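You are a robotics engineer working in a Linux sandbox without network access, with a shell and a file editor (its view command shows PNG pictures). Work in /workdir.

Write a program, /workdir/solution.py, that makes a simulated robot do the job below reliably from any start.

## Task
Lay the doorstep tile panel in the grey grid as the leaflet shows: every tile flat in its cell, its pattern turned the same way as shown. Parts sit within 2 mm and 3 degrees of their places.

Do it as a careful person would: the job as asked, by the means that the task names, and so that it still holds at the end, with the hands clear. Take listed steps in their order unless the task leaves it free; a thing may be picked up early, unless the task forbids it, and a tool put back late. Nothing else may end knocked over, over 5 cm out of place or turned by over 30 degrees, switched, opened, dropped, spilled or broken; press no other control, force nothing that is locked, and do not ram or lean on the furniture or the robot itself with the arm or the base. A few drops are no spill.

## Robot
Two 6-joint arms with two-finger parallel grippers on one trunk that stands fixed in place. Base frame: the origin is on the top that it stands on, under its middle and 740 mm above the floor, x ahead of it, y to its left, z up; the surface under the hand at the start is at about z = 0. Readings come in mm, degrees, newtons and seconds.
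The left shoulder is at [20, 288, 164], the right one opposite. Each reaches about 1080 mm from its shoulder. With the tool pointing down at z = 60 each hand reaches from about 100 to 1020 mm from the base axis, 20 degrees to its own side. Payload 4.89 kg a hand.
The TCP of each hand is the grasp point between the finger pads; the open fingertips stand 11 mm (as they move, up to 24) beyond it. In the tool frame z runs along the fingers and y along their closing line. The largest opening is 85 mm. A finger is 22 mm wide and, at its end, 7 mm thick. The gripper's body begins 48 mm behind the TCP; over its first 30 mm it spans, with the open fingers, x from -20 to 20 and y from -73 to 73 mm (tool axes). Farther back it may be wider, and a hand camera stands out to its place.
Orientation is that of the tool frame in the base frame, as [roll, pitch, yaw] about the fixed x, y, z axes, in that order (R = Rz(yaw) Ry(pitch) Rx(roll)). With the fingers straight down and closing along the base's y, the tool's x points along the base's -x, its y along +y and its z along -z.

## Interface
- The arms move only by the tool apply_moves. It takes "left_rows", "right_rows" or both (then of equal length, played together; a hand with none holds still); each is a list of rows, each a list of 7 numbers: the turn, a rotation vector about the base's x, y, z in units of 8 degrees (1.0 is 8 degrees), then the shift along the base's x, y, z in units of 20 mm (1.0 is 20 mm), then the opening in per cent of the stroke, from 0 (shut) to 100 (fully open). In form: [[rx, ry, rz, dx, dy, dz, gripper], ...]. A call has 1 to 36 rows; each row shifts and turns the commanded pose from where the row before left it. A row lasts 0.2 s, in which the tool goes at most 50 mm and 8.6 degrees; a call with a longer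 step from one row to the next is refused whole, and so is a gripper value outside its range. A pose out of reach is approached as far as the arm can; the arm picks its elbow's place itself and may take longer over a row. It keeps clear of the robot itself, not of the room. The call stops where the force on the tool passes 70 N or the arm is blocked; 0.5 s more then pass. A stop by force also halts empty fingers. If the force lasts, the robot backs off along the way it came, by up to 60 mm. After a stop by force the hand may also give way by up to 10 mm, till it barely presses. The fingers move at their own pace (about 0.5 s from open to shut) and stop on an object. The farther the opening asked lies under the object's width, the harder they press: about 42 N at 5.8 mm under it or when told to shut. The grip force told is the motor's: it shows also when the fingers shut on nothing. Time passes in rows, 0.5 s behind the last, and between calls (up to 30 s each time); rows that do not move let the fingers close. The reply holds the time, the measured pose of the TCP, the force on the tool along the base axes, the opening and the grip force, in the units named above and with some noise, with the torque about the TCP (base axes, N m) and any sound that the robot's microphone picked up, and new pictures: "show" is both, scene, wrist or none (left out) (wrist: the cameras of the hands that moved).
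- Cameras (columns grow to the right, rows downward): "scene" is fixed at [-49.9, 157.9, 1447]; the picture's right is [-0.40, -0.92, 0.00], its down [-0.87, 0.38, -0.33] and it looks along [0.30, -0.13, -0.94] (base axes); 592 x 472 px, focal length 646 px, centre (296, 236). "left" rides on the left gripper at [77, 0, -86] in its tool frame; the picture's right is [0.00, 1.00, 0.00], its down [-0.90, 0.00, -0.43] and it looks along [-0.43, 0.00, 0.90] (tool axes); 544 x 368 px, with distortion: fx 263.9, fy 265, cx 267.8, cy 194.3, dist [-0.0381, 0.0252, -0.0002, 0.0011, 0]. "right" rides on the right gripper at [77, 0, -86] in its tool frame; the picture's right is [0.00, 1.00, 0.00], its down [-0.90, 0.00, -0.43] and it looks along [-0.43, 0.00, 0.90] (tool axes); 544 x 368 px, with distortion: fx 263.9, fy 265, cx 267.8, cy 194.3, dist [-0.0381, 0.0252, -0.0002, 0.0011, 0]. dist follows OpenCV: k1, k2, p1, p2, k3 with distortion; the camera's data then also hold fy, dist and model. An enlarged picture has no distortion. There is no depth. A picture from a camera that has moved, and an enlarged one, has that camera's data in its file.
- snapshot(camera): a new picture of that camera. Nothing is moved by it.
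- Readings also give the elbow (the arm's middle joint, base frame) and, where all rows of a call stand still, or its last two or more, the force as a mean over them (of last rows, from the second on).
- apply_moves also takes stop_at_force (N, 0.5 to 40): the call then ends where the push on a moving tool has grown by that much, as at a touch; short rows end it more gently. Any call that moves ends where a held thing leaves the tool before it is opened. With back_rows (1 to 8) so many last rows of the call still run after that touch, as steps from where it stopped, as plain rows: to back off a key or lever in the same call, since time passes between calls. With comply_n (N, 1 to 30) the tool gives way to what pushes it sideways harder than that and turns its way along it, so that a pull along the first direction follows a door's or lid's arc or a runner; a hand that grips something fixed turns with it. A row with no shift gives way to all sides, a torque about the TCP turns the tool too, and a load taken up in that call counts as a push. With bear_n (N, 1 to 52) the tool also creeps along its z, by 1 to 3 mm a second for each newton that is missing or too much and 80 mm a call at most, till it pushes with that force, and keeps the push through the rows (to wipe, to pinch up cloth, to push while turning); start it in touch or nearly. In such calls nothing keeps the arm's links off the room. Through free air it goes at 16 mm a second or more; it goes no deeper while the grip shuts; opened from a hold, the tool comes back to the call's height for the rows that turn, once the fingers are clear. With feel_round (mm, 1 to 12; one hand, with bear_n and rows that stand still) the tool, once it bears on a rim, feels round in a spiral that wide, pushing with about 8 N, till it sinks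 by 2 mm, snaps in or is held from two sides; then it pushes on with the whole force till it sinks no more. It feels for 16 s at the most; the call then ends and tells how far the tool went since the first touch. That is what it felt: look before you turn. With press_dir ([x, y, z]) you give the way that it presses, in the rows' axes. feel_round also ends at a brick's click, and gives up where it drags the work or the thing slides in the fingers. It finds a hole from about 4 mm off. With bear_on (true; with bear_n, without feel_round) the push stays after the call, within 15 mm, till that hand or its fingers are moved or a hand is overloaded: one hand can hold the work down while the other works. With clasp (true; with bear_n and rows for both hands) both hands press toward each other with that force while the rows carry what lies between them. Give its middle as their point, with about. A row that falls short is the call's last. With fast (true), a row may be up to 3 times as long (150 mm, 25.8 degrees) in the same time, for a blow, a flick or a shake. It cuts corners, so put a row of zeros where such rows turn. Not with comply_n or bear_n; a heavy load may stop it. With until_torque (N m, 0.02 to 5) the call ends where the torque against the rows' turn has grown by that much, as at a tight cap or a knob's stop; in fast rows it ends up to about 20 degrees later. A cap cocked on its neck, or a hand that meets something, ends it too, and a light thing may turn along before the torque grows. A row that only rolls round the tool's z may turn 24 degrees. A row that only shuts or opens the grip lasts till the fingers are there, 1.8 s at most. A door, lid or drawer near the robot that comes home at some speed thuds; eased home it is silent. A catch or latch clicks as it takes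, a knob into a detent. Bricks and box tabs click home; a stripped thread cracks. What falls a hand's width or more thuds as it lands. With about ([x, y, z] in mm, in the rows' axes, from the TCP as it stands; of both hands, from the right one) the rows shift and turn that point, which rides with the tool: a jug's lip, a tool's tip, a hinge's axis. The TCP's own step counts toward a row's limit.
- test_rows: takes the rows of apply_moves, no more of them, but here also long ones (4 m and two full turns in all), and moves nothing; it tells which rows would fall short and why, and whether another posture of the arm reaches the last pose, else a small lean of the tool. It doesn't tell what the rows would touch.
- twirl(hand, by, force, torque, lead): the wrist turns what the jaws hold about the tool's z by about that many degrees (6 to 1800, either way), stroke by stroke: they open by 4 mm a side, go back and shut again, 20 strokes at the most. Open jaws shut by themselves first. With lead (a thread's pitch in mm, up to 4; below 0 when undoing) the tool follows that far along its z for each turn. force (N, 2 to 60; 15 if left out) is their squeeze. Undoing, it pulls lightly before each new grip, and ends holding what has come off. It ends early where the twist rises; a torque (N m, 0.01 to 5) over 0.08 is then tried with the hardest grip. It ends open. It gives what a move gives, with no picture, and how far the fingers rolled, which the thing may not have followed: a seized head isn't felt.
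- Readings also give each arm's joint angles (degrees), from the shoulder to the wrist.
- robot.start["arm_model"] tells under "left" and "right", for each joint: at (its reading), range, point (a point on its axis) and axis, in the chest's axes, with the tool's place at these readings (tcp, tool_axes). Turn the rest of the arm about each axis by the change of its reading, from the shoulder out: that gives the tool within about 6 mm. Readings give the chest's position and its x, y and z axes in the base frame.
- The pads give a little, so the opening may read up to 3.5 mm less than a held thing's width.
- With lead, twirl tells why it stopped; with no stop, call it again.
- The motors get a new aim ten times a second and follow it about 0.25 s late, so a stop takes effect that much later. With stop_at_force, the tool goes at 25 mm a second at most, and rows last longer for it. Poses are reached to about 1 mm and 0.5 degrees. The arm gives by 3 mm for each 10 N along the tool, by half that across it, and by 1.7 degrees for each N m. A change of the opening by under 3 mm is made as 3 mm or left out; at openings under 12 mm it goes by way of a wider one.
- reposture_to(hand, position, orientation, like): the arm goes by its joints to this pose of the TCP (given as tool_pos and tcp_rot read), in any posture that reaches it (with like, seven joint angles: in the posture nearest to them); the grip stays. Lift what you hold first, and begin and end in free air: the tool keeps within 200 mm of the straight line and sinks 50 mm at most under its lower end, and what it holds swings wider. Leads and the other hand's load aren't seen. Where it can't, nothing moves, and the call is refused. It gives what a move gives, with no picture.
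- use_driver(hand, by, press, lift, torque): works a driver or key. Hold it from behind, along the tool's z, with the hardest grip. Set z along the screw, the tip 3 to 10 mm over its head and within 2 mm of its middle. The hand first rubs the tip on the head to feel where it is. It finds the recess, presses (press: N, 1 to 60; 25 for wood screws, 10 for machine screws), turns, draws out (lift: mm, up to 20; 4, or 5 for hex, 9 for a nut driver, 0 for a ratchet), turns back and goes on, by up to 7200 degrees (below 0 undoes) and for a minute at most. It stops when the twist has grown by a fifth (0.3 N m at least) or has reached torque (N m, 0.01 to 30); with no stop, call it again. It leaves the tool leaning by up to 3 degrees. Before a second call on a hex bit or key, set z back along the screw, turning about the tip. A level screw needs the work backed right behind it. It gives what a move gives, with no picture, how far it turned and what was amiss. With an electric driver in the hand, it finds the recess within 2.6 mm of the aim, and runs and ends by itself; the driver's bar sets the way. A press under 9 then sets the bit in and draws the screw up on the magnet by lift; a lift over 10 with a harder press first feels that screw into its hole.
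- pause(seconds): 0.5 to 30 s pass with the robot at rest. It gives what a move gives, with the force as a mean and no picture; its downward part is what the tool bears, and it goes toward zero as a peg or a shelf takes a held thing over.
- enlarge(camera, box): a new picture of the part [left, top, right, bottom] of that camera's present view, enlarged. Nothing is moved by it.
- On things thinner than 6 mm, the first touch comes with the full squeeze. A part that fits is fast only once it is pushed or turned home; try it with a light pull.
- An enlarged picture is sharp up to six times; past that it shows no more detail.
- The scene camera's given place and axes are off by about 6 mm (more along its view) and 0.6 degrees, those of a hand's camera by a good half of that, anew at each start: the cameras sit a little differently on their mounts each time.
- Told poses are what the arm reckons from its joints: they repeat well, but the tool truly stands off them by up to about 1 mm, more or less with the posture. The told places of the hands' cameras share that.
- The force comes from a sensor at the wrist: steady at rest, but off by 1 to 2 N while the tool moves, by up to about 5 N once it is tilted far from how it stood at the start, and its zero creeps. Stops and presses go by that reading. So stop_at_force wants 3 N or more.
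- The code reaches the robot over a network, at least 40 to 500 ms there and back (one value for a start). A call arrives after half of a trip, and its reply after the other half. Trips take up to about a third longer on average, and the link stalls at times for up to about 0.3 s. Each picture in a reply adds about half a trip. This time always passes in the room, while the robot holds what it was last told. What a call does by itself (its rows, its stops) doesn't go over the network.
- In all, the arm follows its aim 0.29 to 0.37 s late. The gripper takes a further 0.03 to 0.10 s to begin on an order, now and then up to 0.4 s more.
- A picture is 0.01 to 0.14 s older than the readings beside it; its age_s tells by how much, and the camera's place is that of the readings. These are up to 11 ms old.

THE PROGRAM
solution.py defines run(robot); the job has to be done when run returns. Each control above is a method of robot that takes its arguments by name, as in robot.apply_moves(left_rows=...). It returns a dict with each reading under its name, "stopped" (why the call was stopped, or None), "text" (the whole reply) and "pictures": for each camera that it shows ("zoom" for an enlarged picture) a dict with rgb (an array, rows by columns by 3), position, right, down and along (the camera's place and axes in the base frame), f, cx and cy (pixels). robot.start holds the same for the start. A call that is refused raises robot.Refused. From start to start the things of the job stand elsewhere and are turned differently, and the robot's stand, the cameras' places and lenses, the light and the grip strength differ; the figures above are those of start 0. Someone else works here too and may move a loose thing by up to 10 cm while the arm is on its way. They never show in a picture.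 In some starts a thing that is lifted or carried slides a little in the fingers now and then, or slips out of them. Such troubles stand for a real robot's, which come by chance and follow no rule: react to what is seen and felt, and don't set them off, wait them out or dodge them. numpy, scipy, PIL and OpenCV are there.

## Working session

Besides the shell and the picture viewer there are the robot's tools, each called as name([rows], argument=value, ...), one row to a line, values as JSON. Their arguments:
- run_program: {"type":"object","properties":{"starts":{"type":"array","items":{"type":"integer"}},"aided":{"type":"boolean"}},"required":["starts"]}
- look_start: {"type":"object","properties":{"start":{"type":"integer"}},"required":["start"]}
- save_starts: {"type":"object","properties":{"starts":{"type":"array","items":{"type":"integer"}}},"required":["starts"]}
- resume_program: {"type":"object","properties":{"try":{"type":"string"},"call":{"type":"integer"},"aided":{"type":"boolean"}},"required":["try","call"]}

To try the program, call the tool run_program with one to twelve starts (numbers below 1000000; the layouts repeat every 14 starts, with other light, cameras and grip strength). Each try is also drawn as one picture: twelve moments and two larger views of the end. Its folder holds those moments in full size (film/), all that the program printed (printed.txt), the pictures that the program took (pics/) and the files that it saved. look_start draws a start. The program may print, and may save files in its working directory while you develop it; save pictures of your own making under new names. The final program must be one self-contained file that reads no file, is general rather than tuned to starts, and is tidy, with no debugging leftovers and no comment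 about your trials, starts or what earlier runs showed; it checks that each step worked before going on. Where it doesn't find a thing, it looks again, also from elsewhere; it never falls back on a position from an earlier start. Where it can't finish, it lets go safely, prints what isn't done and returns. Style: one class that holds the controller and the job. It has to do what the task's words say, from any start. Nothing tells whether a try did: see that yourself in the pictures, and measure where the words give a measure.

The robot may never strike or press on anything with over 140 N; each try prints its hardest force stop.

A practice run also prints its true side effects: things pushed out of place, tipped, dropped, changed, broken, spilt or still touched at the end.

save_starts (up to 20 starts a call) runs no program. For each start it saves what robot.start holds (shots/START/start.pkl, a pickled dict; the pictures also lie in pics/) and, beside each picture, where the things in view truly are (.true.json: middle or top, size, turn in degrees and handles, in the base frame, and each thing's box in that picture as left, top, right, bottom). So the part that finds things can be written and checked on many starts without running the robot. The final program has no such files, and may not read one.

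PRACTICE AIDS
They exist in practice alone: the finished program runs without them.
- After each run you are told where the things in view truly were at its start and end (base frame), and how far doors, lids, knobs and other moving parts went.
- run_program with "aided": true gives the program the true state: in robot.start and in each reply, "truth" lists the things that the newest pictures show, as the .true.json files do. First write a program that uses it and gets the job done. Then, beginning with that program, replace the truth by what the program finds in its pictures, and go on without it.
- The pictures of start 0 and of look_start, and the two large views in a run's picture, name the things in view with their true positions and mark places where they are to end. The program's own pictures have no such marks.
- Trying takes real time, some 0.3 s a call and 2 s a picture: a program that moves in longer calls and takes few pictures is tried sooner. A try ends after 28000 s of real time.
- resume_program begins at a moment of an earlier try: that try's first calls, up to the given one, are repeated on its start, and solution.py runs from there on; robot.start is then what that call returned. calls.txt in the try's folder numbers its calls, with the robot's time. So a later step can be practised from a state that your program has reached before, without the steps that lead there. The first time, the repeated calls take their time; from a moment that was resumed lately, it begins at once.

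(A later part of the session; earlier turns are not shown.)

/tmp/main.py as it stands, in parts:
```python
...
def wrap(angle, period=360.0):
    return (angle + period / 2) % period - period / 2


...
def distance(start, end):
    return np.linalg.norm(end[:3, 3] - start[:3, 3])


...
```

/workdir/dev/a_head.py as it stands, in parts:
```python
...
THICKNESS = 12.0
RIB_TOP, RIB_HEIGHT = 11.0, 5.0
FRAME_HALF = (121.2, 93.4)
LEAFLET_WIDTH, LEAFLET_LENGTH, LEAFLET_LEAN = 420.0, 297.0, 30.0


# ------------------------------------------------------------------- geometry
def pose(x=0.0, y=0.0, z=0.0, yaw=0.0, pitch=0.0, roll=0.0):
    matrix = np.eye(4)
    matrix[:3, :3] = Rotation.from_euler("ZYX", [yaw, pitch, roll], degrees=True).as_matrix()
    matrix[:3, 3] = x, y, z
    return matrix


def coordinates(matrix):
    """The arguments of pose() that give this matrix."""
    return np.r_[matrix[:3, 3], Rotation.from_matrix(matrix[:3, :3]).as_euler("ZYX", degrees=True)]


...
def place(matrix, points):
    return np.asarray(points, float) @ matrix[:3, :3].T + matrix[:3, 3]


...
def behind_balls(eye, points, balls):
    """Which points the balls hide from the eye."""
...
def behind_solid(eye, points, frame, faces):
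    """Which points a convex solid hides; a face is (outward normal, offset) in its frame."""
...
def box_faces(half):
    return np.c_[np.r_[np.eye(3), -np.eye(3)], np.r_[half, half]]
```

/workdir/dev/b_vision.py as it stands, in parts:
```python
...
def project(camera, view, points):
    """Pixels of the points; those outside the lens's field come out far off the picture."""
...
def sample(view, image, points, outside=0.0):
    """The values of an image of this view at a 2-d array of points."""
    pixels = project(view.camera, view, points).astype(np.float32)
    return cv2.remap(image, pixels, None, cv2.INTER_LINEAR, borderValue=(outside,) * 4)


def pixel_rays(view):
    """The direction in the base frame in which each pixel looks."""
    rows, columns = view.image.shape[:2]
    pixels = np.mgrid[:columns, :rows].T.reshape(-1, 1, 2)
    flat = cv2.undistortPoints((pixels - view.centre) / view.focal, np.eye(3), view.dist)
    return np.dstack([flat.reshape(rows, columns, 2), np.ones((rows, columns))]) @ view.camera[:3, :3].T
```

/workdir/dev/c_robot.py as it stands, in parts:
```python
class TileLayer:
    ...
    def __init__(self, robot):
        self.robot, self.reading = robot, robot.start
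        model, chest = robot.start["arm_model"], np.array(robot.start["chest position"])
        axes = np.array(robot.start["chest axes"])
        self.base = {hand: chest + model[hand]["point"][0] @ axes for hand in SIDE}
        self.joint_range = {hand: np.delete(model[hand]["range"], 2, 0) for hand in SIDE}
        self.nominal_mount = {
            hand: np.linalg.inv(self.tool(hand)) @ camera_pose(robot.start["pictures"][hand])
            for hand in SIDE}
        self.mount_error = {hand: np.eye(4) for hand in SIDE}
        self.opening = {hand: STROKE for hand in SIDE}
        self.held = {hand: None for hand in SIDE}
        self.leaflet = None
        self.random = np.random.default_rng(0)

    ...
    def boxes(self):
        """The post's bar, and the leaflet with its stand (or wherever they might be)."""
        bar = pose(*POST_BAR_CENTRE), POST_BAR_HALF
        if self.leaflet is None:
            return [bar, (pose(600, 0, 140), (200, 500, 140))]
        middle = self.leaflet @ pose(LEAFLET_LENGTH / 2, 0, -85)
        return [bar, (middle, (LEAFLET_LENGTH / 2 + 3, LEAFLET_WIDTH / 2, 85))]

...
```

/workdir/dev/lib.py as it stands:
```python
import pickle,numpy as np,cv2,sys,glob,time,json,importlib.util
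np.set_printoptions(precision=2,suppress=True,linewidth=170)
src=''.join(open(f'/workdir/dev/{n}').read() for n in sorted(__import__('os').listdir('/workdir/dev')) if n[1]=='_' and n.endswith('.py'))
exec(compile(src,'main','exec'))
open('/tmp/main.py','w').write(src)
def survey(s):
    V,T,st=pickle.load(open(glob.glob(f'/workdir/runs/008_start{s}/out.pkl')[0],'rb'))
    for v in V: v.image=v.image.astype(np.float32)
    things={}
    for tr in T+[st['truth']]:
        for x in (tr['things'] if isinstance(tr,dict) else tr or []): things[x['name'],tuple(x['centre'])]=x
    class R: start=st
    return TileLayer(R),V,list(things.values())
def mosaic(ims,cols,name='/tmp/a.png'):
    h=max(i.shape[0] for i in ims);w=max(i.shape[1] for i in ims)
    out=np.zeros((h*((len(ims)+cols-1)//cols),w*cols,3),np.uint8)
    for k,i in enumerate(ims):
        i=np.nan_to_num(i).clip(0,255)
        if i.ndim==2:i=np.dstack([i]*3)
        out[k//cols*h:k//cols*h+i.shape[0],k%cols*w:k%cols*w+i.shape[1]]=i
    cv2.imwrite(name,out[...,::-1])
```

View /tmp/a.png

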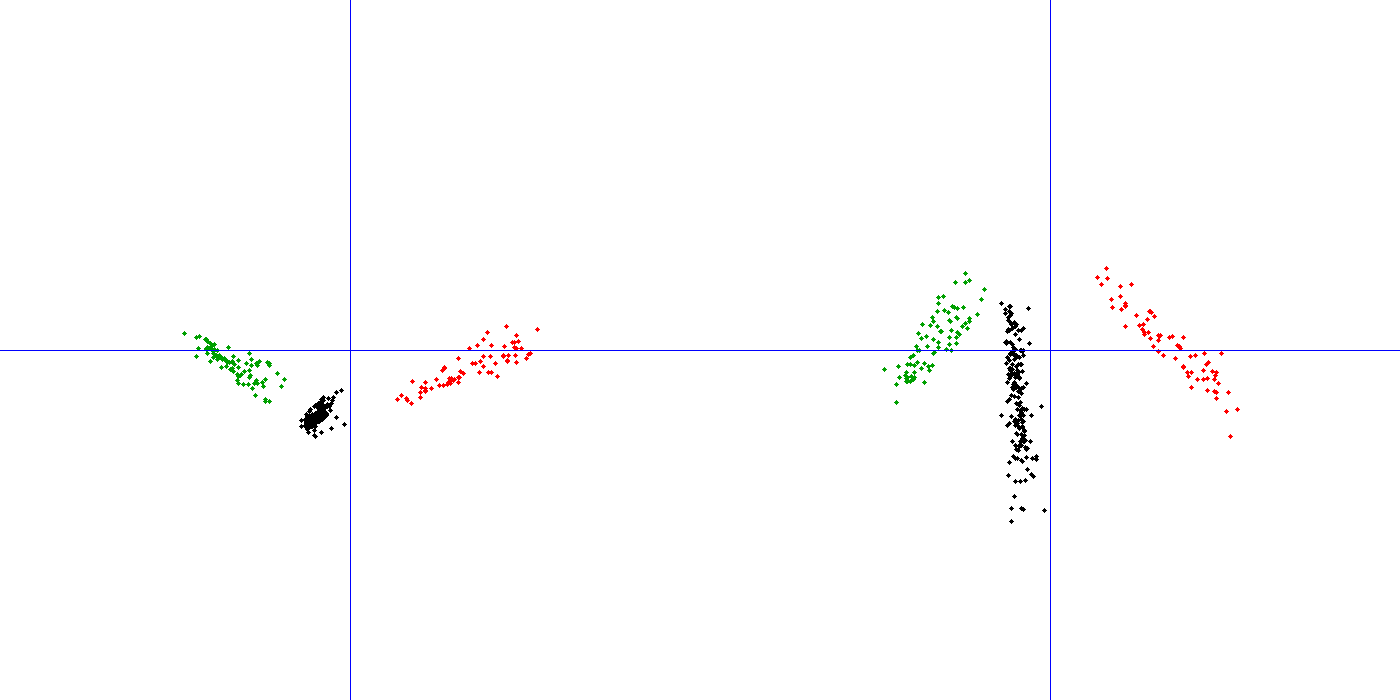

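```bash
cd /workdir && cat >> dev/b_vision.py <<'E'

def ramp(values, low, high):
    return np.clip((values - low) / (high - low), 0, 1)


def tints(image):
    """Red over green, green over blue and brightness, all as logarithms."""
    red, green, blue = cv2.split(np.log(cv2.GaussianBlur(image, (0, 0), 0.7) + 4))
    return cv2.merge([red - green, green - blue, (red + green + blue) / 3])


def colour_evidence(image, wood):
    """How much each pixel looks like each glaze, judged against the table's wood."""
    tint = tints(image)
    bare = np.linalg.norm(tint[..., :2] - wood[:2], axis=-1) < 0.06
    if bare.mean() > 0.05:
        wood = np.median(tint[bare], 0)
    warm, yellow, light = cv2.split((tint - wood - GREY_AGAINST_WOOD).astype(np.float32))
    red = ramp(warm, 0.19, 0.30)
    green = ramp(-warm, 0.05, 0.13) * ramp(yellow, -0.08, 0.0)
    blue = ramp(-warm - yellow, 0.08, 0.25) * ramp(-yellow, 0.0, 0.1)
    plain = (1 - red) * (1 - green) * (1 - blue)
    grey = ramp(np.hypot(warm, yellow), 0.18, 0.09) * plain
    return {"red": red, "green": green, "blue": blue, "grey": grey, "floor": grey,
            "cream": ramp(light, 0.15, 0.35) * ramp(yellow, 0.0, 0.08) * plain,
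            "black": np.maximum(grey * ramp(light, 0.42, 0.27), ramp(light, -0.7, -1.0) * plain),
            "dark": ramp(light, -0.2, -0.45) * plain,
            "white": ramp(light, 0.25, 0.45) * ramp(np.hypot(warm, yellow), 0.22, 0.14)}


def template(shape, yaw, pixel):
    """Weights, one layer per colour and a last one for the rim around the shape."""
    size = int((shape.radius + RIM) / pixel) + 1
    points = np.mgrid[-size:size + 1, -size:size + 1].T * pixel @ pose(yaw=yaw)[:2, :2]
    paint = paint_at(shape.layers, points)
    outside = -signed_depth(shape.faces, points)
    layers = [paint == colour for colour in shape.colours] + [(outside > RIM / 3) & (outside < RIM)]
    shares = [0.6 / len(shape.colours)] * len(shape.colours) + [0.4]
    return np.dstack([share * layer / layer.sum() for share, layer in zip(shares, layers)]).astype(np.float32)


def best_matches(shape, maps, seen, pixel, least=0.72):
    """Where a shape fits maps of colour evidence: (score, column, row, yaw) for each peak."""
    own = [maps[colour] * seen for colour in shape.colours]
    evidence = cv2.merge(own + [np.clip(seen - sum(own), 0, 1)])
    step = np.clip(np.degrees(2 * pixel / shape.radius), 2, 12)
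    yaws = np.linspace(0, shape.period, int(shape.period / step), endpoint=False)
    size = template(shape, 0, pixel).shape[0] // 2
    evidence = cv2.copyMakeBorder(evidence, size, size, size, size, cv2.BORDER_CONSTANT, value=0)
    best, best_yaw = np.zeros_like(seen), np.zeros_like(seen)
    for yaw in yaws:
        score = cv2.matchTemplate(evidence, template(shape, yaw, pixel), cv2.TM_CCORR)
        best_yaw[score > best] = yaw
        best = np.maximum(best, score)
    peaks = (best > least) & (best == cv2.dilate(best, np.ones((int(20 / pixel),) * 2)))
    return [(best[row, column], column, row, best_yaw[row, column]) for row, column in np.argwhere(peaks)]

E
python3 - <<'E'
s=open('/workdir/dev/a_head.py').read()
s=s.replace('''LEAFLET_WIDTH, LEAFLET_LENGTH, LEAFLET_LEAN = 420.0, 297.0, 30.0
''','''LEAFLET_WIDTH, LEAFLET_LENGTH, LEAFLET_LEAN = 420.0, 297.0, 30.0
WORK_AREA = np.array([(-90.0, -660.0), (680.0, 660.0)])
GREY_AGAINST_WOOD = np.array([-0.12, -0.22, 0.0])
RIM = 9.0  # the width of the band around a thing that should look unlike it
''').replace("FRAME_HALF = (121.2, 93.4)\n","")
s+='''
# ------------------------------------------------- the tiles and their cells
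def rectangle(length, width):
    return np.array([(1, 1), (-1, 1), (-1, -1), (1, -1)]) * (length / 2, width / 2)


def disc(x, y, radius):
    angles = np.radians(np.arange(0, 360, 7.5))
    return np.c_[np.cos(angles), np.sin(angles)] * radius + (x, y)


def side_faces(polygon):
    """The sides of a convex, anticlockwise polygon as (outward normal, offset)."""
    along = np.roll(polygon, -1, 0) - polygon
    normals = np.c_[along[:, 1], -along[:, 0]] / np.linalg.norm(along, axis=1)[:, None]
    return np.c_[normals, np.zeros(len(polygon)), (normals * polygon).sum(1)]


def signed_depth(faces, points):
    """How far points lie inside a polygon's sides (below 0: outside)."""
    sides = faces[faces[:, 2] == 0]
    return (sides[:, 3] - points[..., :2] @ sides[:, :2].T).min(-1)


def paint_at(layers, points):
    paint = np.full(points.shape[:-1], "", "U5")
    inside = signed_depth(side_faces(layers[0][1]), points) > 0
    for colour, polygon in layers:
        paint[inside & (signed_depth(side_faces(polygon), points) > 0)] = colour
    return paint


def edge_marks(layers, spacing):
    """Points on the outline and the pattern's edges, with normals and the colour they leave."""
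    points, normals, colours = [], [], []
    for index, (_, polygon) in enumerate(layers):
        lengths = np.linalg.norm(np.roll(polygon, -1, 0) - polygon, axis=1)
        starts = np.r_[0, np.cumsum(lengths)]
        for run in np.arange(spacing / 2, starts[-1], spacing):
            side = np.searchsorted(starts, run) - 1
            normal = side_faces(polygon)[side, :2]
            tangent = np.array([-normal[1], normal[0]])
            point = polygon[side] + (run - starts[side]) * tangent
            normal = normal if index == 0 else -normal
            beside = point + np.outer((-spacing / 2, 0, spacing / 2), tangent)
            before, after = (set(paint_at(layers, beside + way * normal)) for way in (-1.2, 1.2))
            if len(before) == len(after) == 1 and before != after and before != {""} \\
                    and (index == 0 or after != {""}):
                points.append([*point, 0])
                normals.append([*normal, 0])
                colours += before
    return np.array(points), np.array(normals), np.array(colours)


def flat_shape(layers, period, grips=(), thickness=THICKNESS, spacing=2.5):
    """A prism whose top, at z = 0, is painted in layers; the first layer is its outline.

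    It looks the same again after turning by the period. A grip is the yaw of a tool
    that holds it by two opposite sides.
    """
    layers = [(colour, np.array(polygon, float)) for colour, polygon in layers]
    outline = layers[0][1]
    points, normals, leaves = edge_marks(layers, spacing)
    length, width = np.ptp(outline, axis=0)
    return SimpleNamespace(
        layers=layers, colours=list(dict.fromkeys(colour for colour, _ in layers)),
        corners=np.c_[outline, np.zeros(len(outline))], length=length, width=width,
        radius=np.linalg.norm(outline, axis=1).max(), period=period, grips=grips,
        faces=np.r_[side_faces(outline), [(0, 0, 1, 0), (0, 0, -1, thickness)]],
        points=points, normals=normals, leaves=leaves, spacing=spacing)


TWO_WAYS, FOUR_WAYS = (0, 180), (0, 90, 180, 270)
PETALS = [("blue", disc(x, y, 9.65)) for x, y in rectangle(22.6, 22.6)]
TEETH = [("black", [(x - 13.75, -12.5), (x + 13.75, -12.5), (x, 10)]) for x in np.arange(-2.5, 3) * 27.5]
SHAPES = {
    "triangle": flat_shape([("black", [(-26.08, -13.04), (26.08, -13.04), (0, 13.04)])], 360, TWO_WAYS),
    "flower": flat_shape([("cream", rectangle(56.4, 56.4)), *PETALS, ("cream", disc(0, 0, 7.8)),
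                          ("red", disc(0, 0, 5.15))], 90, FOUR_WAYS),
    "green oblong": flat_shape([("green", rectangle(81, 39))], 180, TWO_WAYS),
    "red oblong": flat_shape([("red", rectangle(81, 39))], 180, TWO_WAYS),
    "sawtooth": flat_shape([("cream", rectangle(165, 25)), *TEETH], 360, TWO_WAYS),
    "fan": flat_shape([("cream", rectangle(39, 39)), ("blue", disc(19.5, 19.5, 34.3)),
                       ("cream", disc(19.5, 19.5, 22.6)), ("red", disc(19.5, 19.5, 14.8))], 360, FOUR_WAYS),
}
GRID = flat_shape([("grey", rectangle(242.4, 186.8)), ("floor", rectangle(224, 168))], 180,
                  thickness=RIB_TOP, spacing=6.0)

# The leaflet's order: (tile, its top's pose over the middle of the grid's upper face).
SEATED = THICKNESS - RIB_HEIGHT
PANEL = (
    [("triangle", pose(yaw=yaw) @ pose(0, 44.24, SEATED)) for yaw in (45, 135, 225, 315)]
    + [("flower", pose(0, 0, SEATED, 45))]
    + [("green oblong", pose(yaw=yaw) @ pose(0, 63, SEATED)) for yaw in (90, 270)]
    + [("red oblong", pose(yaw=yaw) @ pose(0, 63, SEATED)) for yaw in (0, 180)]
    + [("sawtooth", pose(yaw=yaw) @ pose(0, 98, SEATED)) for yaw in (90, 270)]
    + [("fan", pose(yaw=yaw) @ pose(63, 63, SEATED)) for yaw in (0, 90, 180, 270)])

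'''
open('/workdir/dev/a_head.py','w').write(s)
E
cat > dev/d_see.py <<'E'

    # ------------------------------------------------------------ finding
    def visible(self, view, points):
        """Which points lie in the picture, with neither robot nor leaflet in front."""
        eye = view.camera[:3, 3]
        pixels = project(view.camera, view, points)
        seen = ((pixels > 2) & (pixels < np.array(view.image.shape[1::-1]) - 3)).all(-1)
        hidden = behind_balls(eye, points[seen], view.blockers)
        for box, half in self.boxes()[:1 if self.leaflet is None else None]:
            hidden |= behind_solid(eye, points[seen], box, box_faces(half))
        seen[seen] = ~hidden
        return seen

    def evidence(self, view):
        if view.hand not in self.wood:
            table = level_points(WORK_AREA, 0, 10)
            self.wood[view.hand] = np.median(sample(view, tints(view.image), table)[self.visible(view, table)], 0)
        return colour_evidence(view.image, self.wood[view.hand])

    def scan(self, view, shapes, height, area=WORK_AREA, pixel=2.0):
        """Sightings of the named shapes whose tops lie about at that height."""
        points = level_points(area, height, pixel)
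        eye = view.camera[:3, 3]
        steep = np.linalg.norm(points[..., :2] - eye[:2], axis=-1) < 1.5 * (eye[2] - height)
        seen = steep & self.visible(view, points)
        if not seen.any():
            return []
        left, top, width, depth = cv2.boundingRect(seen.astype(np.uint8))
        points, seen = (layer[top:top + depth, left:left + width] for layer in (points, seen))
        maps = {colour: sample(view, image, points) for colour, image in self.evidence(view).items()}
        if self.grid:
            on_grid = signed_depth(GRID.faces, place(np.linalg.inv(self.any_grid()), points)) > -8
            maps["black"] = np.where(on_grid, maps["dark"], maps["black"])
        return [SimpleNamespace(kind=kind, pose=pose(*points[row, column], yaw), score=score)
                for kind, shape in shapes.items()
                for score, column, row, yaw in best_matches(shape, maps, seen.astype(np.float32), pixel)]

    def any_grid(self):
        return next(iter(self.grid.values()))

    def locate_leaflet(self, views):
        """The leaflet's lower edge, from its white margin against the wood around it."""
        across, up = LEAFLET_WIDTH / 2 - 4, np.linspace(10, 200, 12)
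        margin = np.r_[[(4, y, 0) for y in np.linspace(-across, across, 24)],
                       [(x, side * across, 0) for x in up for side in (1, -1)]]
        outward = np.r_[[(-1, 0, 0)] * 24, [(0, side, 0) for _ in up for side in (1, -1)]]
        lean = pose(pitch=LEAFLET_LEAN - 90)
        marks = place(lean, [margin, margin + 14 * outward])
        whites = [cv2.GaussianBlur(self.evidence(view)["white"], (0, 0), 1) for view in views]

        def search(xs, ys, yaws):
            found = []
            shifts = np.array(list(itertools.product(xs, ys, [0])))
            for yaw in yaws:
                inside, outside = shifts[:, None] + place(pose(yaw=yaw), marks)[:, None]
                score = sum((sample(view, white, inside) - sample(view, white, outside, 1.0)).clip(0).mean(1)
                            for view, white in zip(views, whites))
                found.append((score.max(), *shifts[score.argmax(), :2], yaw))
            return max(found)

        _, x, y, yaw = search(np.arange(380, 720, 5), np.arange(-300, 300, 7), np.arange(-16, 17, 2))
        score, x, y, yaw = search(x + np.arange(-8, 9), y + np.arange(-12, 13), yaw + np.arange(-2, 2.1, 0.5))
        return score, pose(x, y, 0, yaw) @ lean
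E
python3 - <<'E'
s=open('/workdir/dev/b_vision.py').read()
a=s.index('def pixel_rays');b=s.index('def ramp')
s=s[:a]+'''def level_points(area, height, pixel):
    """A lattice of points, with rows along x, over a rectangle at that height."""
    x, y = np.meshgrid(*(np.arange(low, high, pixel) for low, high in np.transpose(area)))
    return np.dstack([x, y, np.full(x.shape, height)])


'''+s[b:]
open('/workdir/dev/b_vision.py','w').write(s)
s=open('/workdir/dev/c_robot.py').read()
s=s.replace("        self.leaflet = None\n","        self.wood, self.grid, self.leaflet = {}, {}, None\n")
open('/workdir/dev/c_robot.py','w').write(s)
E
cat >> dev/lib.py <<'E'
NAMES={'flower tile':'flower','black triangle tile':'triangle','red oblong tile':'red oblong','green oblong tile':'green oblong','blue fan tile':'fan','sawtooth border tile':'sawtooth'}
def true_pose(x):
    k=NAMES[x['name']];F=pose(*x['centre'][:2],x['centre'][2]+6,x['yaw'])
    if k=='triangle':F=F@pose(9,9,0,-45)
    if k=='sawtooth':F=F@pose(yaw=-90)
    return k,F
E
cat > /tmp/q.py <<'E'
exec(open('/workdir/dev/lib.py').read())
for s in range(15,27):
    t,V,T=survey(s);V=[v for v in V if not hasattr(v,'leaf')]
    L=[x for x in T if x['name']=='leaflet'][0]
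    t0=time.time()
    for v in V: t.evidence(v)
    for vs in ([V[1]],[V[5]]):
        sc,F=t.locate_leaflet(vs);c=coordinates(F@pose(pitch=60)@pose(96))
        print(s,'%.2f'%sc,c[:2]-L['centre'][:2],c[3]-L['yaw']-90,end=' | ')
    t.leaflet=F
    t1=time.time();G=[t.scan(v,{'grid':GRID},8,pixel=3) for v in (V[1],V[5])]
    print([[(round(float(g.score),2),*coordinates(g.pose)[[0,1,3]].round().tolist()) for g in gg] for gg in G],round(t1-t0,1),round(time.time()-t1,1))
E
python3 /tmp/q.py
```

```text
15 0.61 [16.99 -4.68] -1.0 | 15 0.58 [7.   5.84] 0.5 | [[(0.75, 300.0, -39.0, 0.0), (0.75, 351.0, -39.0, 0.0), (0.81, 324.0, -30.0, 90.0), (0.88, 324.0, -9.0, 90.0), (0.8, 324.0, 15.0, 90.0), (0.76, 300.0, 21.0, 0.0), (0.75, 351.0, 21.0, 0.0)], [(0.73, 294.0, -42.0, 0.0), (0.73, 345.0, -42.0, 0.0), (0.93, 318.0, -12.0, 90.0), (0.82, 318.0, 9.0, 90.0), (0.73, 294.0, 18.0, 0.0), (0.73, 345.0, 18.0, 0.0)]] 1.7 2.9
16 0.30 [10.   -7.84] -0.5 | 16 0.39 [119.87   0.02] 3.0 | [[(0.75, 291.0, -141.0, 0.0), (0.75, 342.0, -141.0, 0.0), (0.91, 318.0, -111.0, 90.0), (0.74, 291.0, -81.0, 0.0), (0.75, 342.0, -81.0, 0.0)], [(0.73, 318.0, -183.0, 90.0), (0.74, 291.0, -132.0, 0.0), (0.75, 345.0, -132.0, 0.0), (0.97, 318.0, -105.0, 90.0), (0.74, 294.0, -78.0, 0.0), (0.75, 345.0, -75.0, 0.0)]] 1.7 2.9
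17 0.93 [5.97 6.49] -0.5 | 17 0.97 [ 4.99 -1.68] 0.0 | [[(0.81, 270.0, 27.0, 90.0), (0.92, 270.0, 48.0, 90.0), (0.81, 270.0, 69.0, 90.0)], [(0.77, 270.0, 12.0, 90.0), (0.85, 270.0, 36.0, 90.0), (0.78, 270.0, 57.0, 90.0)]] 1.5 3.0
18 0.43 [13.56 -5.2 ] -0.5 | 18 0.52 [10.7  -1.53] 0.5 | [[(0.75, 297.0, -144.0, 0.0), (0.74, 351.0, -144.0, 0.0), (0.96, 324.0, -114.0, 90.0), (0.75, 297.0, -84.0, 0.0), (0.74, 351.0, -84.0, 0.0)], [(0.74, 297.0, -138.0, 0.0), (0.75, 351.0, -138.0, 0.0), (0.97, 324.0, -111.0, 90.0), (0.74, 297.0, -84.0, 0.0), (0.73, 351.0, -84.0, 0.0)]] 1.5 3.1
19 0.50 [6.97 5.51] 0.5 | 19 0.71 [ 6.94 -1.65] 1.0 | [[(0.74, 294.0, 15.0, 0.0), (0.75, 345.0, 15.0, 0.0), (0.97, 318.0, 42.0, 90.0), (0.84, 318.0, 63.0, 90.0), (0.75, 291.0, 69.0, 0.0), (0.75, 345.0, 69.0, 0.0)], [(0.74, 294.0, 9.0, 0.0), (0.75, 348.0, 9.0, 0.0), (0.95, 321.0, 36.0, 90.0), (0.84, 321.0, 57.0, 90.0), (0.74, 294.0, 66.0, 0.0), (0.75, 348.0, 66.0, 0.0)]] 1.4 2.9
20 0.69 [9.91 1.19] 0.5 | 20 0.39 [120.38  13.87] 4.5 | [[(0.74, 297.0, -135.0, 0.0), (0.75, 351.0, -135.0, 0.0), (0.95, 324.0, -105.0, 90.0), (0.75, 297.0, -75.0, 0.0), (0.74, 348.0, -75.0, 0.0)], [(0.9, 321.0, -108.0, 90.0)]] 1.5 2.8
21 0.36 [ 11.   -29.16] -0.5 | 21 0.75 [6.99 4.68] 0.0 | [[(0.73, 294.0, 60.0, 0.0), (0.93, 321.0, 90.0, 90.0), (0.82, 321.0, 111.0, 90.0), (0.72, 297.0, 120.0, 0.0)], [(0.82, 321.0, 90.0, 90.0), (0.74, 321.0, 111.0, 90.0)]] 1.5 2.8
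22 0.51 [ 7.63 -3.63] 0.0 | 22 0.80 [ 7.47 -0.97] 1.0 | [[(0.76, 294.0, 12.0, 0.0), (0.74, 342.0, 12.0, 0.0), (0.93, 318.0, 39.0, 90.0), (0.83, 318.0, 63.0, 90.0), (0.75, 294.0, 69.0, 0.0), (0.74, 342.0, 69.0, 0.0)], [(0.79, 321.0, 36.0, 90.0), (0.73, 321.0, 57.0, 90.0)]] 1.4 2.8
23 0.80 [ 9.94 -5.35] -1.0 | 23 0.91 [ 6.   -1.84] 0.5 | [[(0.75, 297.0, 9.0, 0.0), (0.91, 270.0, 39.0, 90.0), (0.82, 270.0, 63.0, 90.0), (0.75, 297.0, 69.0, 0.0), (0.74, 270.0, 99.0, 90.0)], [(0.74, 300.0, 9.0, 0.0), (0.96, 273.0, 36.0, 90.0), (0.74, 300.0, 63.0, 0.0)]] 1.4 2.9
24 0.52 [0.91 0.81] -0.5 | 24 0.80 [7.99 9.32] 1.0 | [[(0.75, 291.0, -36.0, 0.0), (0.75, 342.0, -36.0, 0.0), (0.97, 318.0, -9.0, 90.0), (0.75, 291.0, 21.0, 0.0), (0.75, 342.0, 21.0, 0.0)], [(0.79, 321.0, -3.0, 90.0), (0.73, 321.0, 18.0, 90.0)]] 1.4 2.9
25 0.60 [12.99 -3.68] 0.0 | 25 0.67 [5.   2.84] 1.5 | [[(0.75, 297.0, 9.0, 0.0), (0.73, 354.0, 9.0, 0.0), (0.97, 327.0, 36.0, 90.0), (0.75, 297.0, 63.0, 0.0), (0.73, 354.0, 63.0, 0.0)], [(0.74, 294.0, 12.0, 0.0), (0.82, 318.0, 18.0, 90.0), (0.91, 318.0, 42.0, 90.0), (0.73, 294.0, 69.0, 0.0), (0.72, 318.0, 111.0, 90.0)]] 1.5 2.9
26 0.79 [ 3.91 -1.81] -0.5 | 26 0.96 [-0.23 -4.3 ] 1.0 | [[(0.74, 291.0, 15.0, 0.0), (0.91, 267.0, 45.0, 90.0), (0.83, 267.0, 69.0, 90.0), (0.74, 294.0, 75.0, 0.0)], [(0.75, 264.0, 39.0, 90.0)]] 1.4 2.9
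```

```bash
cd /workdir && cat > /tmp/q.py <<'E'
exec(open('/workdir/dev/lib.py').read())
ims=[]
for s,i in ((26,5),(24,5),(16,5),(21,1)):
    t,V,T=survey(s);V=[v for v in V if not hasattr(v,'leaf')]
    for v in V: t.evidence(v)
    v=V[i];e=t.evidence(v);print(t.wood)
    ims+=[v.image,np.dstack([e['red']+e['cream'],e['green']+e['cream'],e['blue']])*255+e['grey'][...,None]*100,np.dstack([e['white'],e['black'],e['white']])*255]
mosaic(ims,3)
E
python3 /tmp/q.py
```

```text
{'left': array([0.13, 0.23, 4.66], dtype=float32), 'right': array([0.2 , 0.31, 4.52], dtype=float32)}
{'left': array([0.14, 0.27, 4.71], dtype=float32), 'right': array([0.18, 0.29, 4.59], dtype=float32)}
{'left': array([0.05, 0.13, 4.89], dtype=float32), 'right': array([0.11, 0.19, 4.89], dtype=float32)}
{'left': array([0.13, 0.24, 4.54], dtype=float32), 'right': array([0.15, 0.28, 4.53], dtype=float32)}
```

View /tmp/a.png

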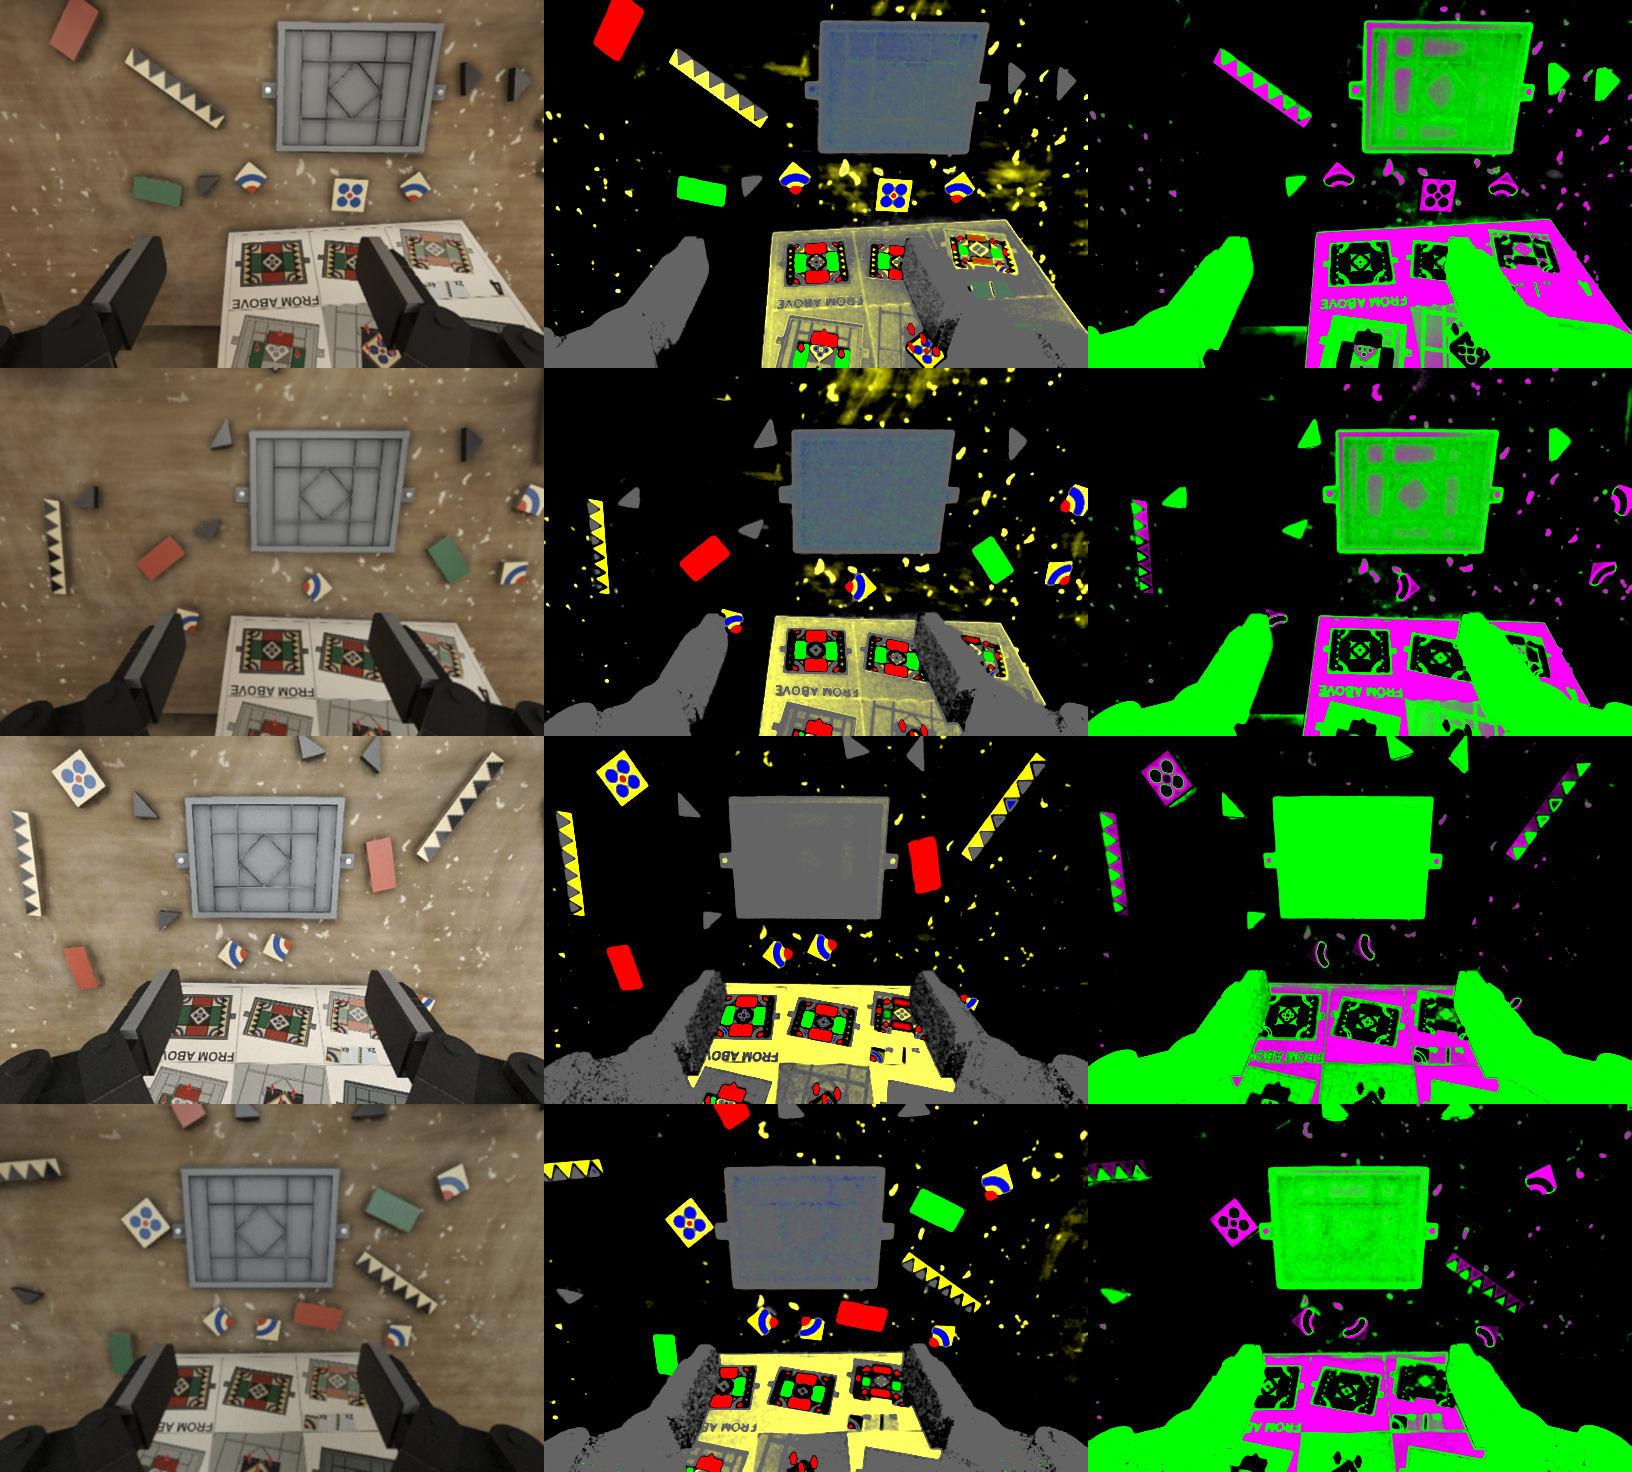

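```bash
cd /workdir && python3 - <<'E'
s=open('/workdir/dev/b_vision.py').read()
s=s.replace('''    grey = ramp(np.hypot(warm, yellow), 0.18, 0.09) * plain
''','''    neutral = ramp(np.hypot(warm, yellow), 0.18, 0.09) * plain
    grey = ramp(np.hypot(warm + 0.03, yellow + 0.04), 0.2, 0.12)
''').replace("np.maximum(grey * ramp","np.maximum(neutral * ramp").replace("ramp(-warm - yellow, 0.08, 0.25)","ramp(-warm - yellow, 0.12, 0.28)").replace('"white": ramp(light, 0.25, 0.45)','"white": ramp(light, 0.18, 0.36)')
open('/workdir/dev/b_vision.py','w').write(s)
E
cat > /tmp/q.py <<'E'
exec(open('/workdir/dev/lib.py').read())
from multiprocessing import Pool
cv2.setNumThreads(1)
def job(s):
    t,V,T=survey(s);V=[v for v in V if not hasattr(v,'leaf')]
    L=[x for x in T if x['name']=='leaflet'][0]
    for v in V: t.evidence(v)
    t.leaflet=pose(*L['centre'][:2],0,L['yaw']+90)@pose(-90,0,0,0,-60)
    g=max(t.scan(V[1],{'grid':GRID},8,pixel=4),key=lambda g:g.score);t.grid['left']=g.pose
    tr=[true_pose(x) for x in T if x['name'] in NAMES];best=[[] for _ in tr];fp=[];t0=time.time()
    for i,v in enumerate(V):
        for d in t.scan(v,SHAPES,12):
            m=[j for j,(k,F) in enumerate(tr) if k==d.kind and distance(F,d.pose)<20]
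            if m: best[m[0]].append((round(float(d.score),2),i,round(distance(tr[m[0]][1],d.pose)),round(wrap(coordinates(d.pose)[3]-coordinates(tr[m[0]][1])[3],SHAPES[d.kind].period))))
            else:
                near=min((round(distance(F,d.pose)),k) for k,F in tr)
                fp.append((round(float(d.score),2),i,d.kind,*d.pose[:2,3].astype(int).tolist(),near))
    out=f'{s} grid {g.score:.2f} t {time.time()-t0:.1f} min best '+str(sorted((max(b)[0] if b else 0,k) for b,(k,F) in zip(best,tr))[:3])
    out+='\n   yaw bad '+str([(k,x) for b,(k,F) in zip(best,tr) for x in b if abs(x[3])>12 and x[0]>.75])
    out+=f'\n   fp {len(fp)} '+str(sorted(fp)[::-1][:3])+'\n   far '+str(sorted([f for f in fp if f[-1][0]>85])[::-1][:3])
    return out
for o in Pool(2).map(job,range(15,27)):print(o)
E
python3 /tmp/q.py
```

```text
15 grid 0.97 t 58.1 min best [(0.88, 'sawtooth'), (0.9, 'flower'), (0.92, 'fan')]
   yaw bad []
   fp 37 [(0.84, 5, 'sawtooth', 264, -358, (28, 'sawtooth')), (0.83, 5, 'sawtooth', 320, -356, (28, 'sawtooth')), (0.82, 6, 'sawtooth', 264, -350, (28, 'sawtooth'))]
   far [(0.78, 6, 'triangle', -76, -62, (232, 'triangle')), (0.76, 7, 'triangle', -76, -282, (225, 'fan')), (0.76, 3, 'triangle', -82, 262, (227, 'sawtooth'))]
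16 grid 0.97 t 58.0 min best [(0.85, 'flower'), (0.86, 'fan'), (0.89, 'fan')]
   yaw bad [('triangle', (0.79, 4, 5, -127)), ('triangle', (0.81, 5, 8, -135)), ('triangle', (0.9, 0, 9, -132)), ('triangle', (0.84, 1, 7, -132))]
   fp 49 [(0.88, 0, 'triangle', 318, 18, (61, 'red oblong')), (0.87, 1, 'green oblong', 588, 572, (387, 'fan')), (0.85, 3, 'triangle', 466, 608, (330, 'green oblong'))]
   far [(0.87, 1, 'green oblong', 588, 572, (387, 'fan')), (0.85, 3, 'triangle', 466, 608, (330, 'green oblong')), (0.83, 1, 'triangle', 508, 554, (323, 'green oblong'))]
17 grid 0.97 t 57.5 min best [(0.9, 'sawtooth'), (0.91, 'flower'), (0.93, 'fan')]
   yaw bad []
   fp 36 [(0.83, 6, 'sawtooth', 168, -282, (26, 'sawtooth')), (0.83, 6, 'sawtooth', 114, -274, (29, 'sawtooth')), (0.82, 2, 'triangle', 272, -98, (92, 'green oblong'))]
   far [(0.82, 2, 'triangle', 272, -98, (92, 'green oblong')), (0.81, 7, 'triangle', 506, -630, (284, 'red oblong')), (0.8, 6, 'triangle', 272, -88, (101, 'green oblong'))]
18 grid 0.98 t 58.4 min best [(0.81, 'flower'), (0.84, 'sawtooth'), (0.89, 'fan')]
   yaw bad [('green oblong', (0.76, 4, 11, -13))]
   fp 42 [(0.89, 0, 'triangle', 324, 20, (90, 'triangle')), (0.88, 1, 'green oblong', 592, 566, (389, 'fan')), (0.85, 0, 'triangle', 556, 558, (363, 'fan'))]
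   far [(0.89, 0, 'triangle', 324, 20, (90, 'triangle')), (0.88, 1, 'green oblong', 592, 566, (389, 'fan')), (0.85, 0, 'triangle', 556, 558, (363, 'fan'))]
19 grid 0.97 t 59.0 min best [(0.81, 'fan'), (0.9, 'flower'), (0.91, 'fan')]
   yaw bad []
   fp 55 [(0.84, 4, 'triangle', 526, -244, (145, 'fan')), (0.84, 1, 'sawtooth', 258, 366, (30, 'sawtooth')), (0.84, 0, 'triangle', 326, 176, (59, 'triangle'))]
   far [(0.84, 4, 'triangle', 526, -244, (145, 'fan')), (0.82, 7, 'triangle', 536, -632, (343, 'sawtooth')), (0.82, 5, 'triangle', 512, -292, (166, 'fan'))]
20 grid 0.97 t 58.2 min best [(0.85, 'flower'), (0.85, 'sawtooth'), (0.9, 'fan')]
   yaw bad [('triangle', (0.86, 1, 6, 139))]
   fp 43 [(0.88, 0, 'triangle', 326, 28, (47, 'triangle')), (0.85, 3, 'triangle', 460, 614, (313, 'red oblong')), (0.84, 1, 'green oblong', 590, 578, (353, 'red oblong'))]
   far [(0.85, 3, 'triangle', 460, 614, (313, 'red oblong')), (0.84, 1, 'green oblong', 590, 578, (353, 'red oblong')), (0.81, 6, 'triangle', 320, -242, (98, 'flower'))]
21 grid 0.97 t 58.4 min best [(0.88, 'flower'), (0.9, 'fan'), (0.91, 'fan')]
   yaw bad [('triangle', (0.77, 0, 14, -148)), ('triangle', (0.76, 1, 10, -148))]
   fp 41 [(0.83, 5, 'triangle', 512, -286, (88, 'triangle')), (0.82, 5, 'triangle', 620, -568, (308, 'triangle')), (0.82, 5, 'sawtooth', 234, -326, (23, 'sawtooth'))]
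   far [(0.83, 5, 'triangle', 512, -286, (88, 'triangle')), (0.82, 5, 'triangle', 620, -568, (308, 'triangle')), (0.79, 7, 'triangle', 524, -580, (272, 'triangle'))]
22 grid 0.97 t 58.4 min best [(0.89, 'flower'), (0.91, 'fan'), (0.91, 'sawtooth')]
   yaw bad [('triangle', (0.84, 6, 3, -17)), ('triangle', (0.86, 0, 9, 139))]
   fp 42 [(0.83, 7, 'triangle', 540, -630, (300, 'sawtooth')), (0.83, 5, 'sawtooth', 326, -400, (29, 'sawtooth')), (0.83, 4, 'sawtooth', 326, -398, (28, 'sawtooth'))]
   far [(0.83, 7, 'triangle', 540, -630, (300, 'sawtooth')), (0.78, 4, 'triangle', 342, -634, (240, 'sawtooth')), (0.77, 7, 'triangle', 440, -630, (251, 'sawtooth'))]
23 grid 0.97 t 57.7 min best [(0.81, 'fan'), (0.86, 'flower'), (0.9, 'fan')]
   yaw bad []
   fp 34 [(0.84, 4, 'triangle', 276, -98, (123, 'red oblong')), (0.82, 4, 'sawtooth', 392, -358, (27, 'sawtooth')), (0.82, 0, 'triangle', 276, 172, (87, 'triangle'))]
   far [(0.84, 4, 'triangle', 276, -98, (123, 'red oblong')), (0.82, 0, 'triangle', 276, 172, (87, 'triangle')), (0.81, 7, 'triangle', 508, -628, (275, 'sawtooth'))]
24 grid 0.98 t 58.2 min best [(0.8, 'flower'), (0.87, 'sawtooth'), (0.89, 'sawtooth')]
   yaw bad []
   fp 24 [(0.85, 0, 'triangle', 526, 254, (103, 'fan')), (0.84, 6, 'triangle', 314, -150, (79, 'triangle')), (0.84, 1, 'triangle', 512, -78, (70, 'fan'))]
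   far [(0.85, 0, 'triangle', 526, 254, (103, 'fan')), (0.84, 0, 'triangle', 522, 602, (286, 'fan')), (0.82, 0, 'triangle', 320, 124, (119, 'triangle'))]
25 grid 0.98 t 58.1 min best [(0.88, 'fan'), (0.88, 'flower'), (0.89, 'fan')]
   yaw bad []
   fp 40 [(0.86, 2, 'triangle', 312, 178, (80, 'green oblong')), (0.84, 0, 'triangle', 326, 172, (80, 'fan')), (0.83, 7, 'triangle', 546, -628, (319, 'sawtooth'))]
   far [(0.83, 7, 'triangle', 546, -628, (319, 'sawtooth')), (0.79, 7, 'triangle', 448, -628, (285, 'fan')), (0.79, 6, 'triangle', -58, 352, (225, 'fan'))]
26 grid 0.96 t 58.5 min best [(0.86, 'fan'), (0.88, 'flower'), (0.91, 'fan')]
   yaw bad []
   fp 40 [(0.85, 5, 'sawtooth', 246, -266, (37, 'sawtooth')), (0.84, 2, 'triangle', 270, -100, (138, 'sawtooth')), (0.82, 7, 'triangle', 514, -630, (357, 'green oblong'))]
   far [(0.84, 2, 'triangle', 270, -100, (138, 'sawtooth')), (0.82, 7, 'triangle', 514, -630, (357, 'green oblong')), (0.81, 4, 'triangle', 530, -242, (106, 'green oblong'))]
```

```bash
cd /workdir && cat > /tmp/q.py <<'E'
exec(open('/workdir/dev/lib.py').read())
D=pickle.load(open('runs/005_start13/out.pkl','rb'))
ims=[cv2.resize(D[k]['rgb'],(300,204),interpolation=cv2.INTER_AREA) for k in ('triz','trisz','fansz','redz')]
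for s in (16,20,22,26,24):
    t,V,T=survey(s)
    n=0
    for v in V:
        if hasattr(v,'leaf'):continue
        for x in T:
            if 'triangle' in x['name'] and n<4:
                P=true_pose(x)[1][:3,3]
                if t.visible(v,P[None])[0]:
                    u,w=project(v.camera,v,P).astype(int)
                    if 30<u<510 and 20<w<340: ims.append(cv2.resize(v.image[w-17:w+17,u-25:u+25],(300,204),interpolation=cv2.INTER_CUBIC));n+=1
mosaic(ims,4)
E
python3 /tmp/q.py
```

```text
(no output)
```

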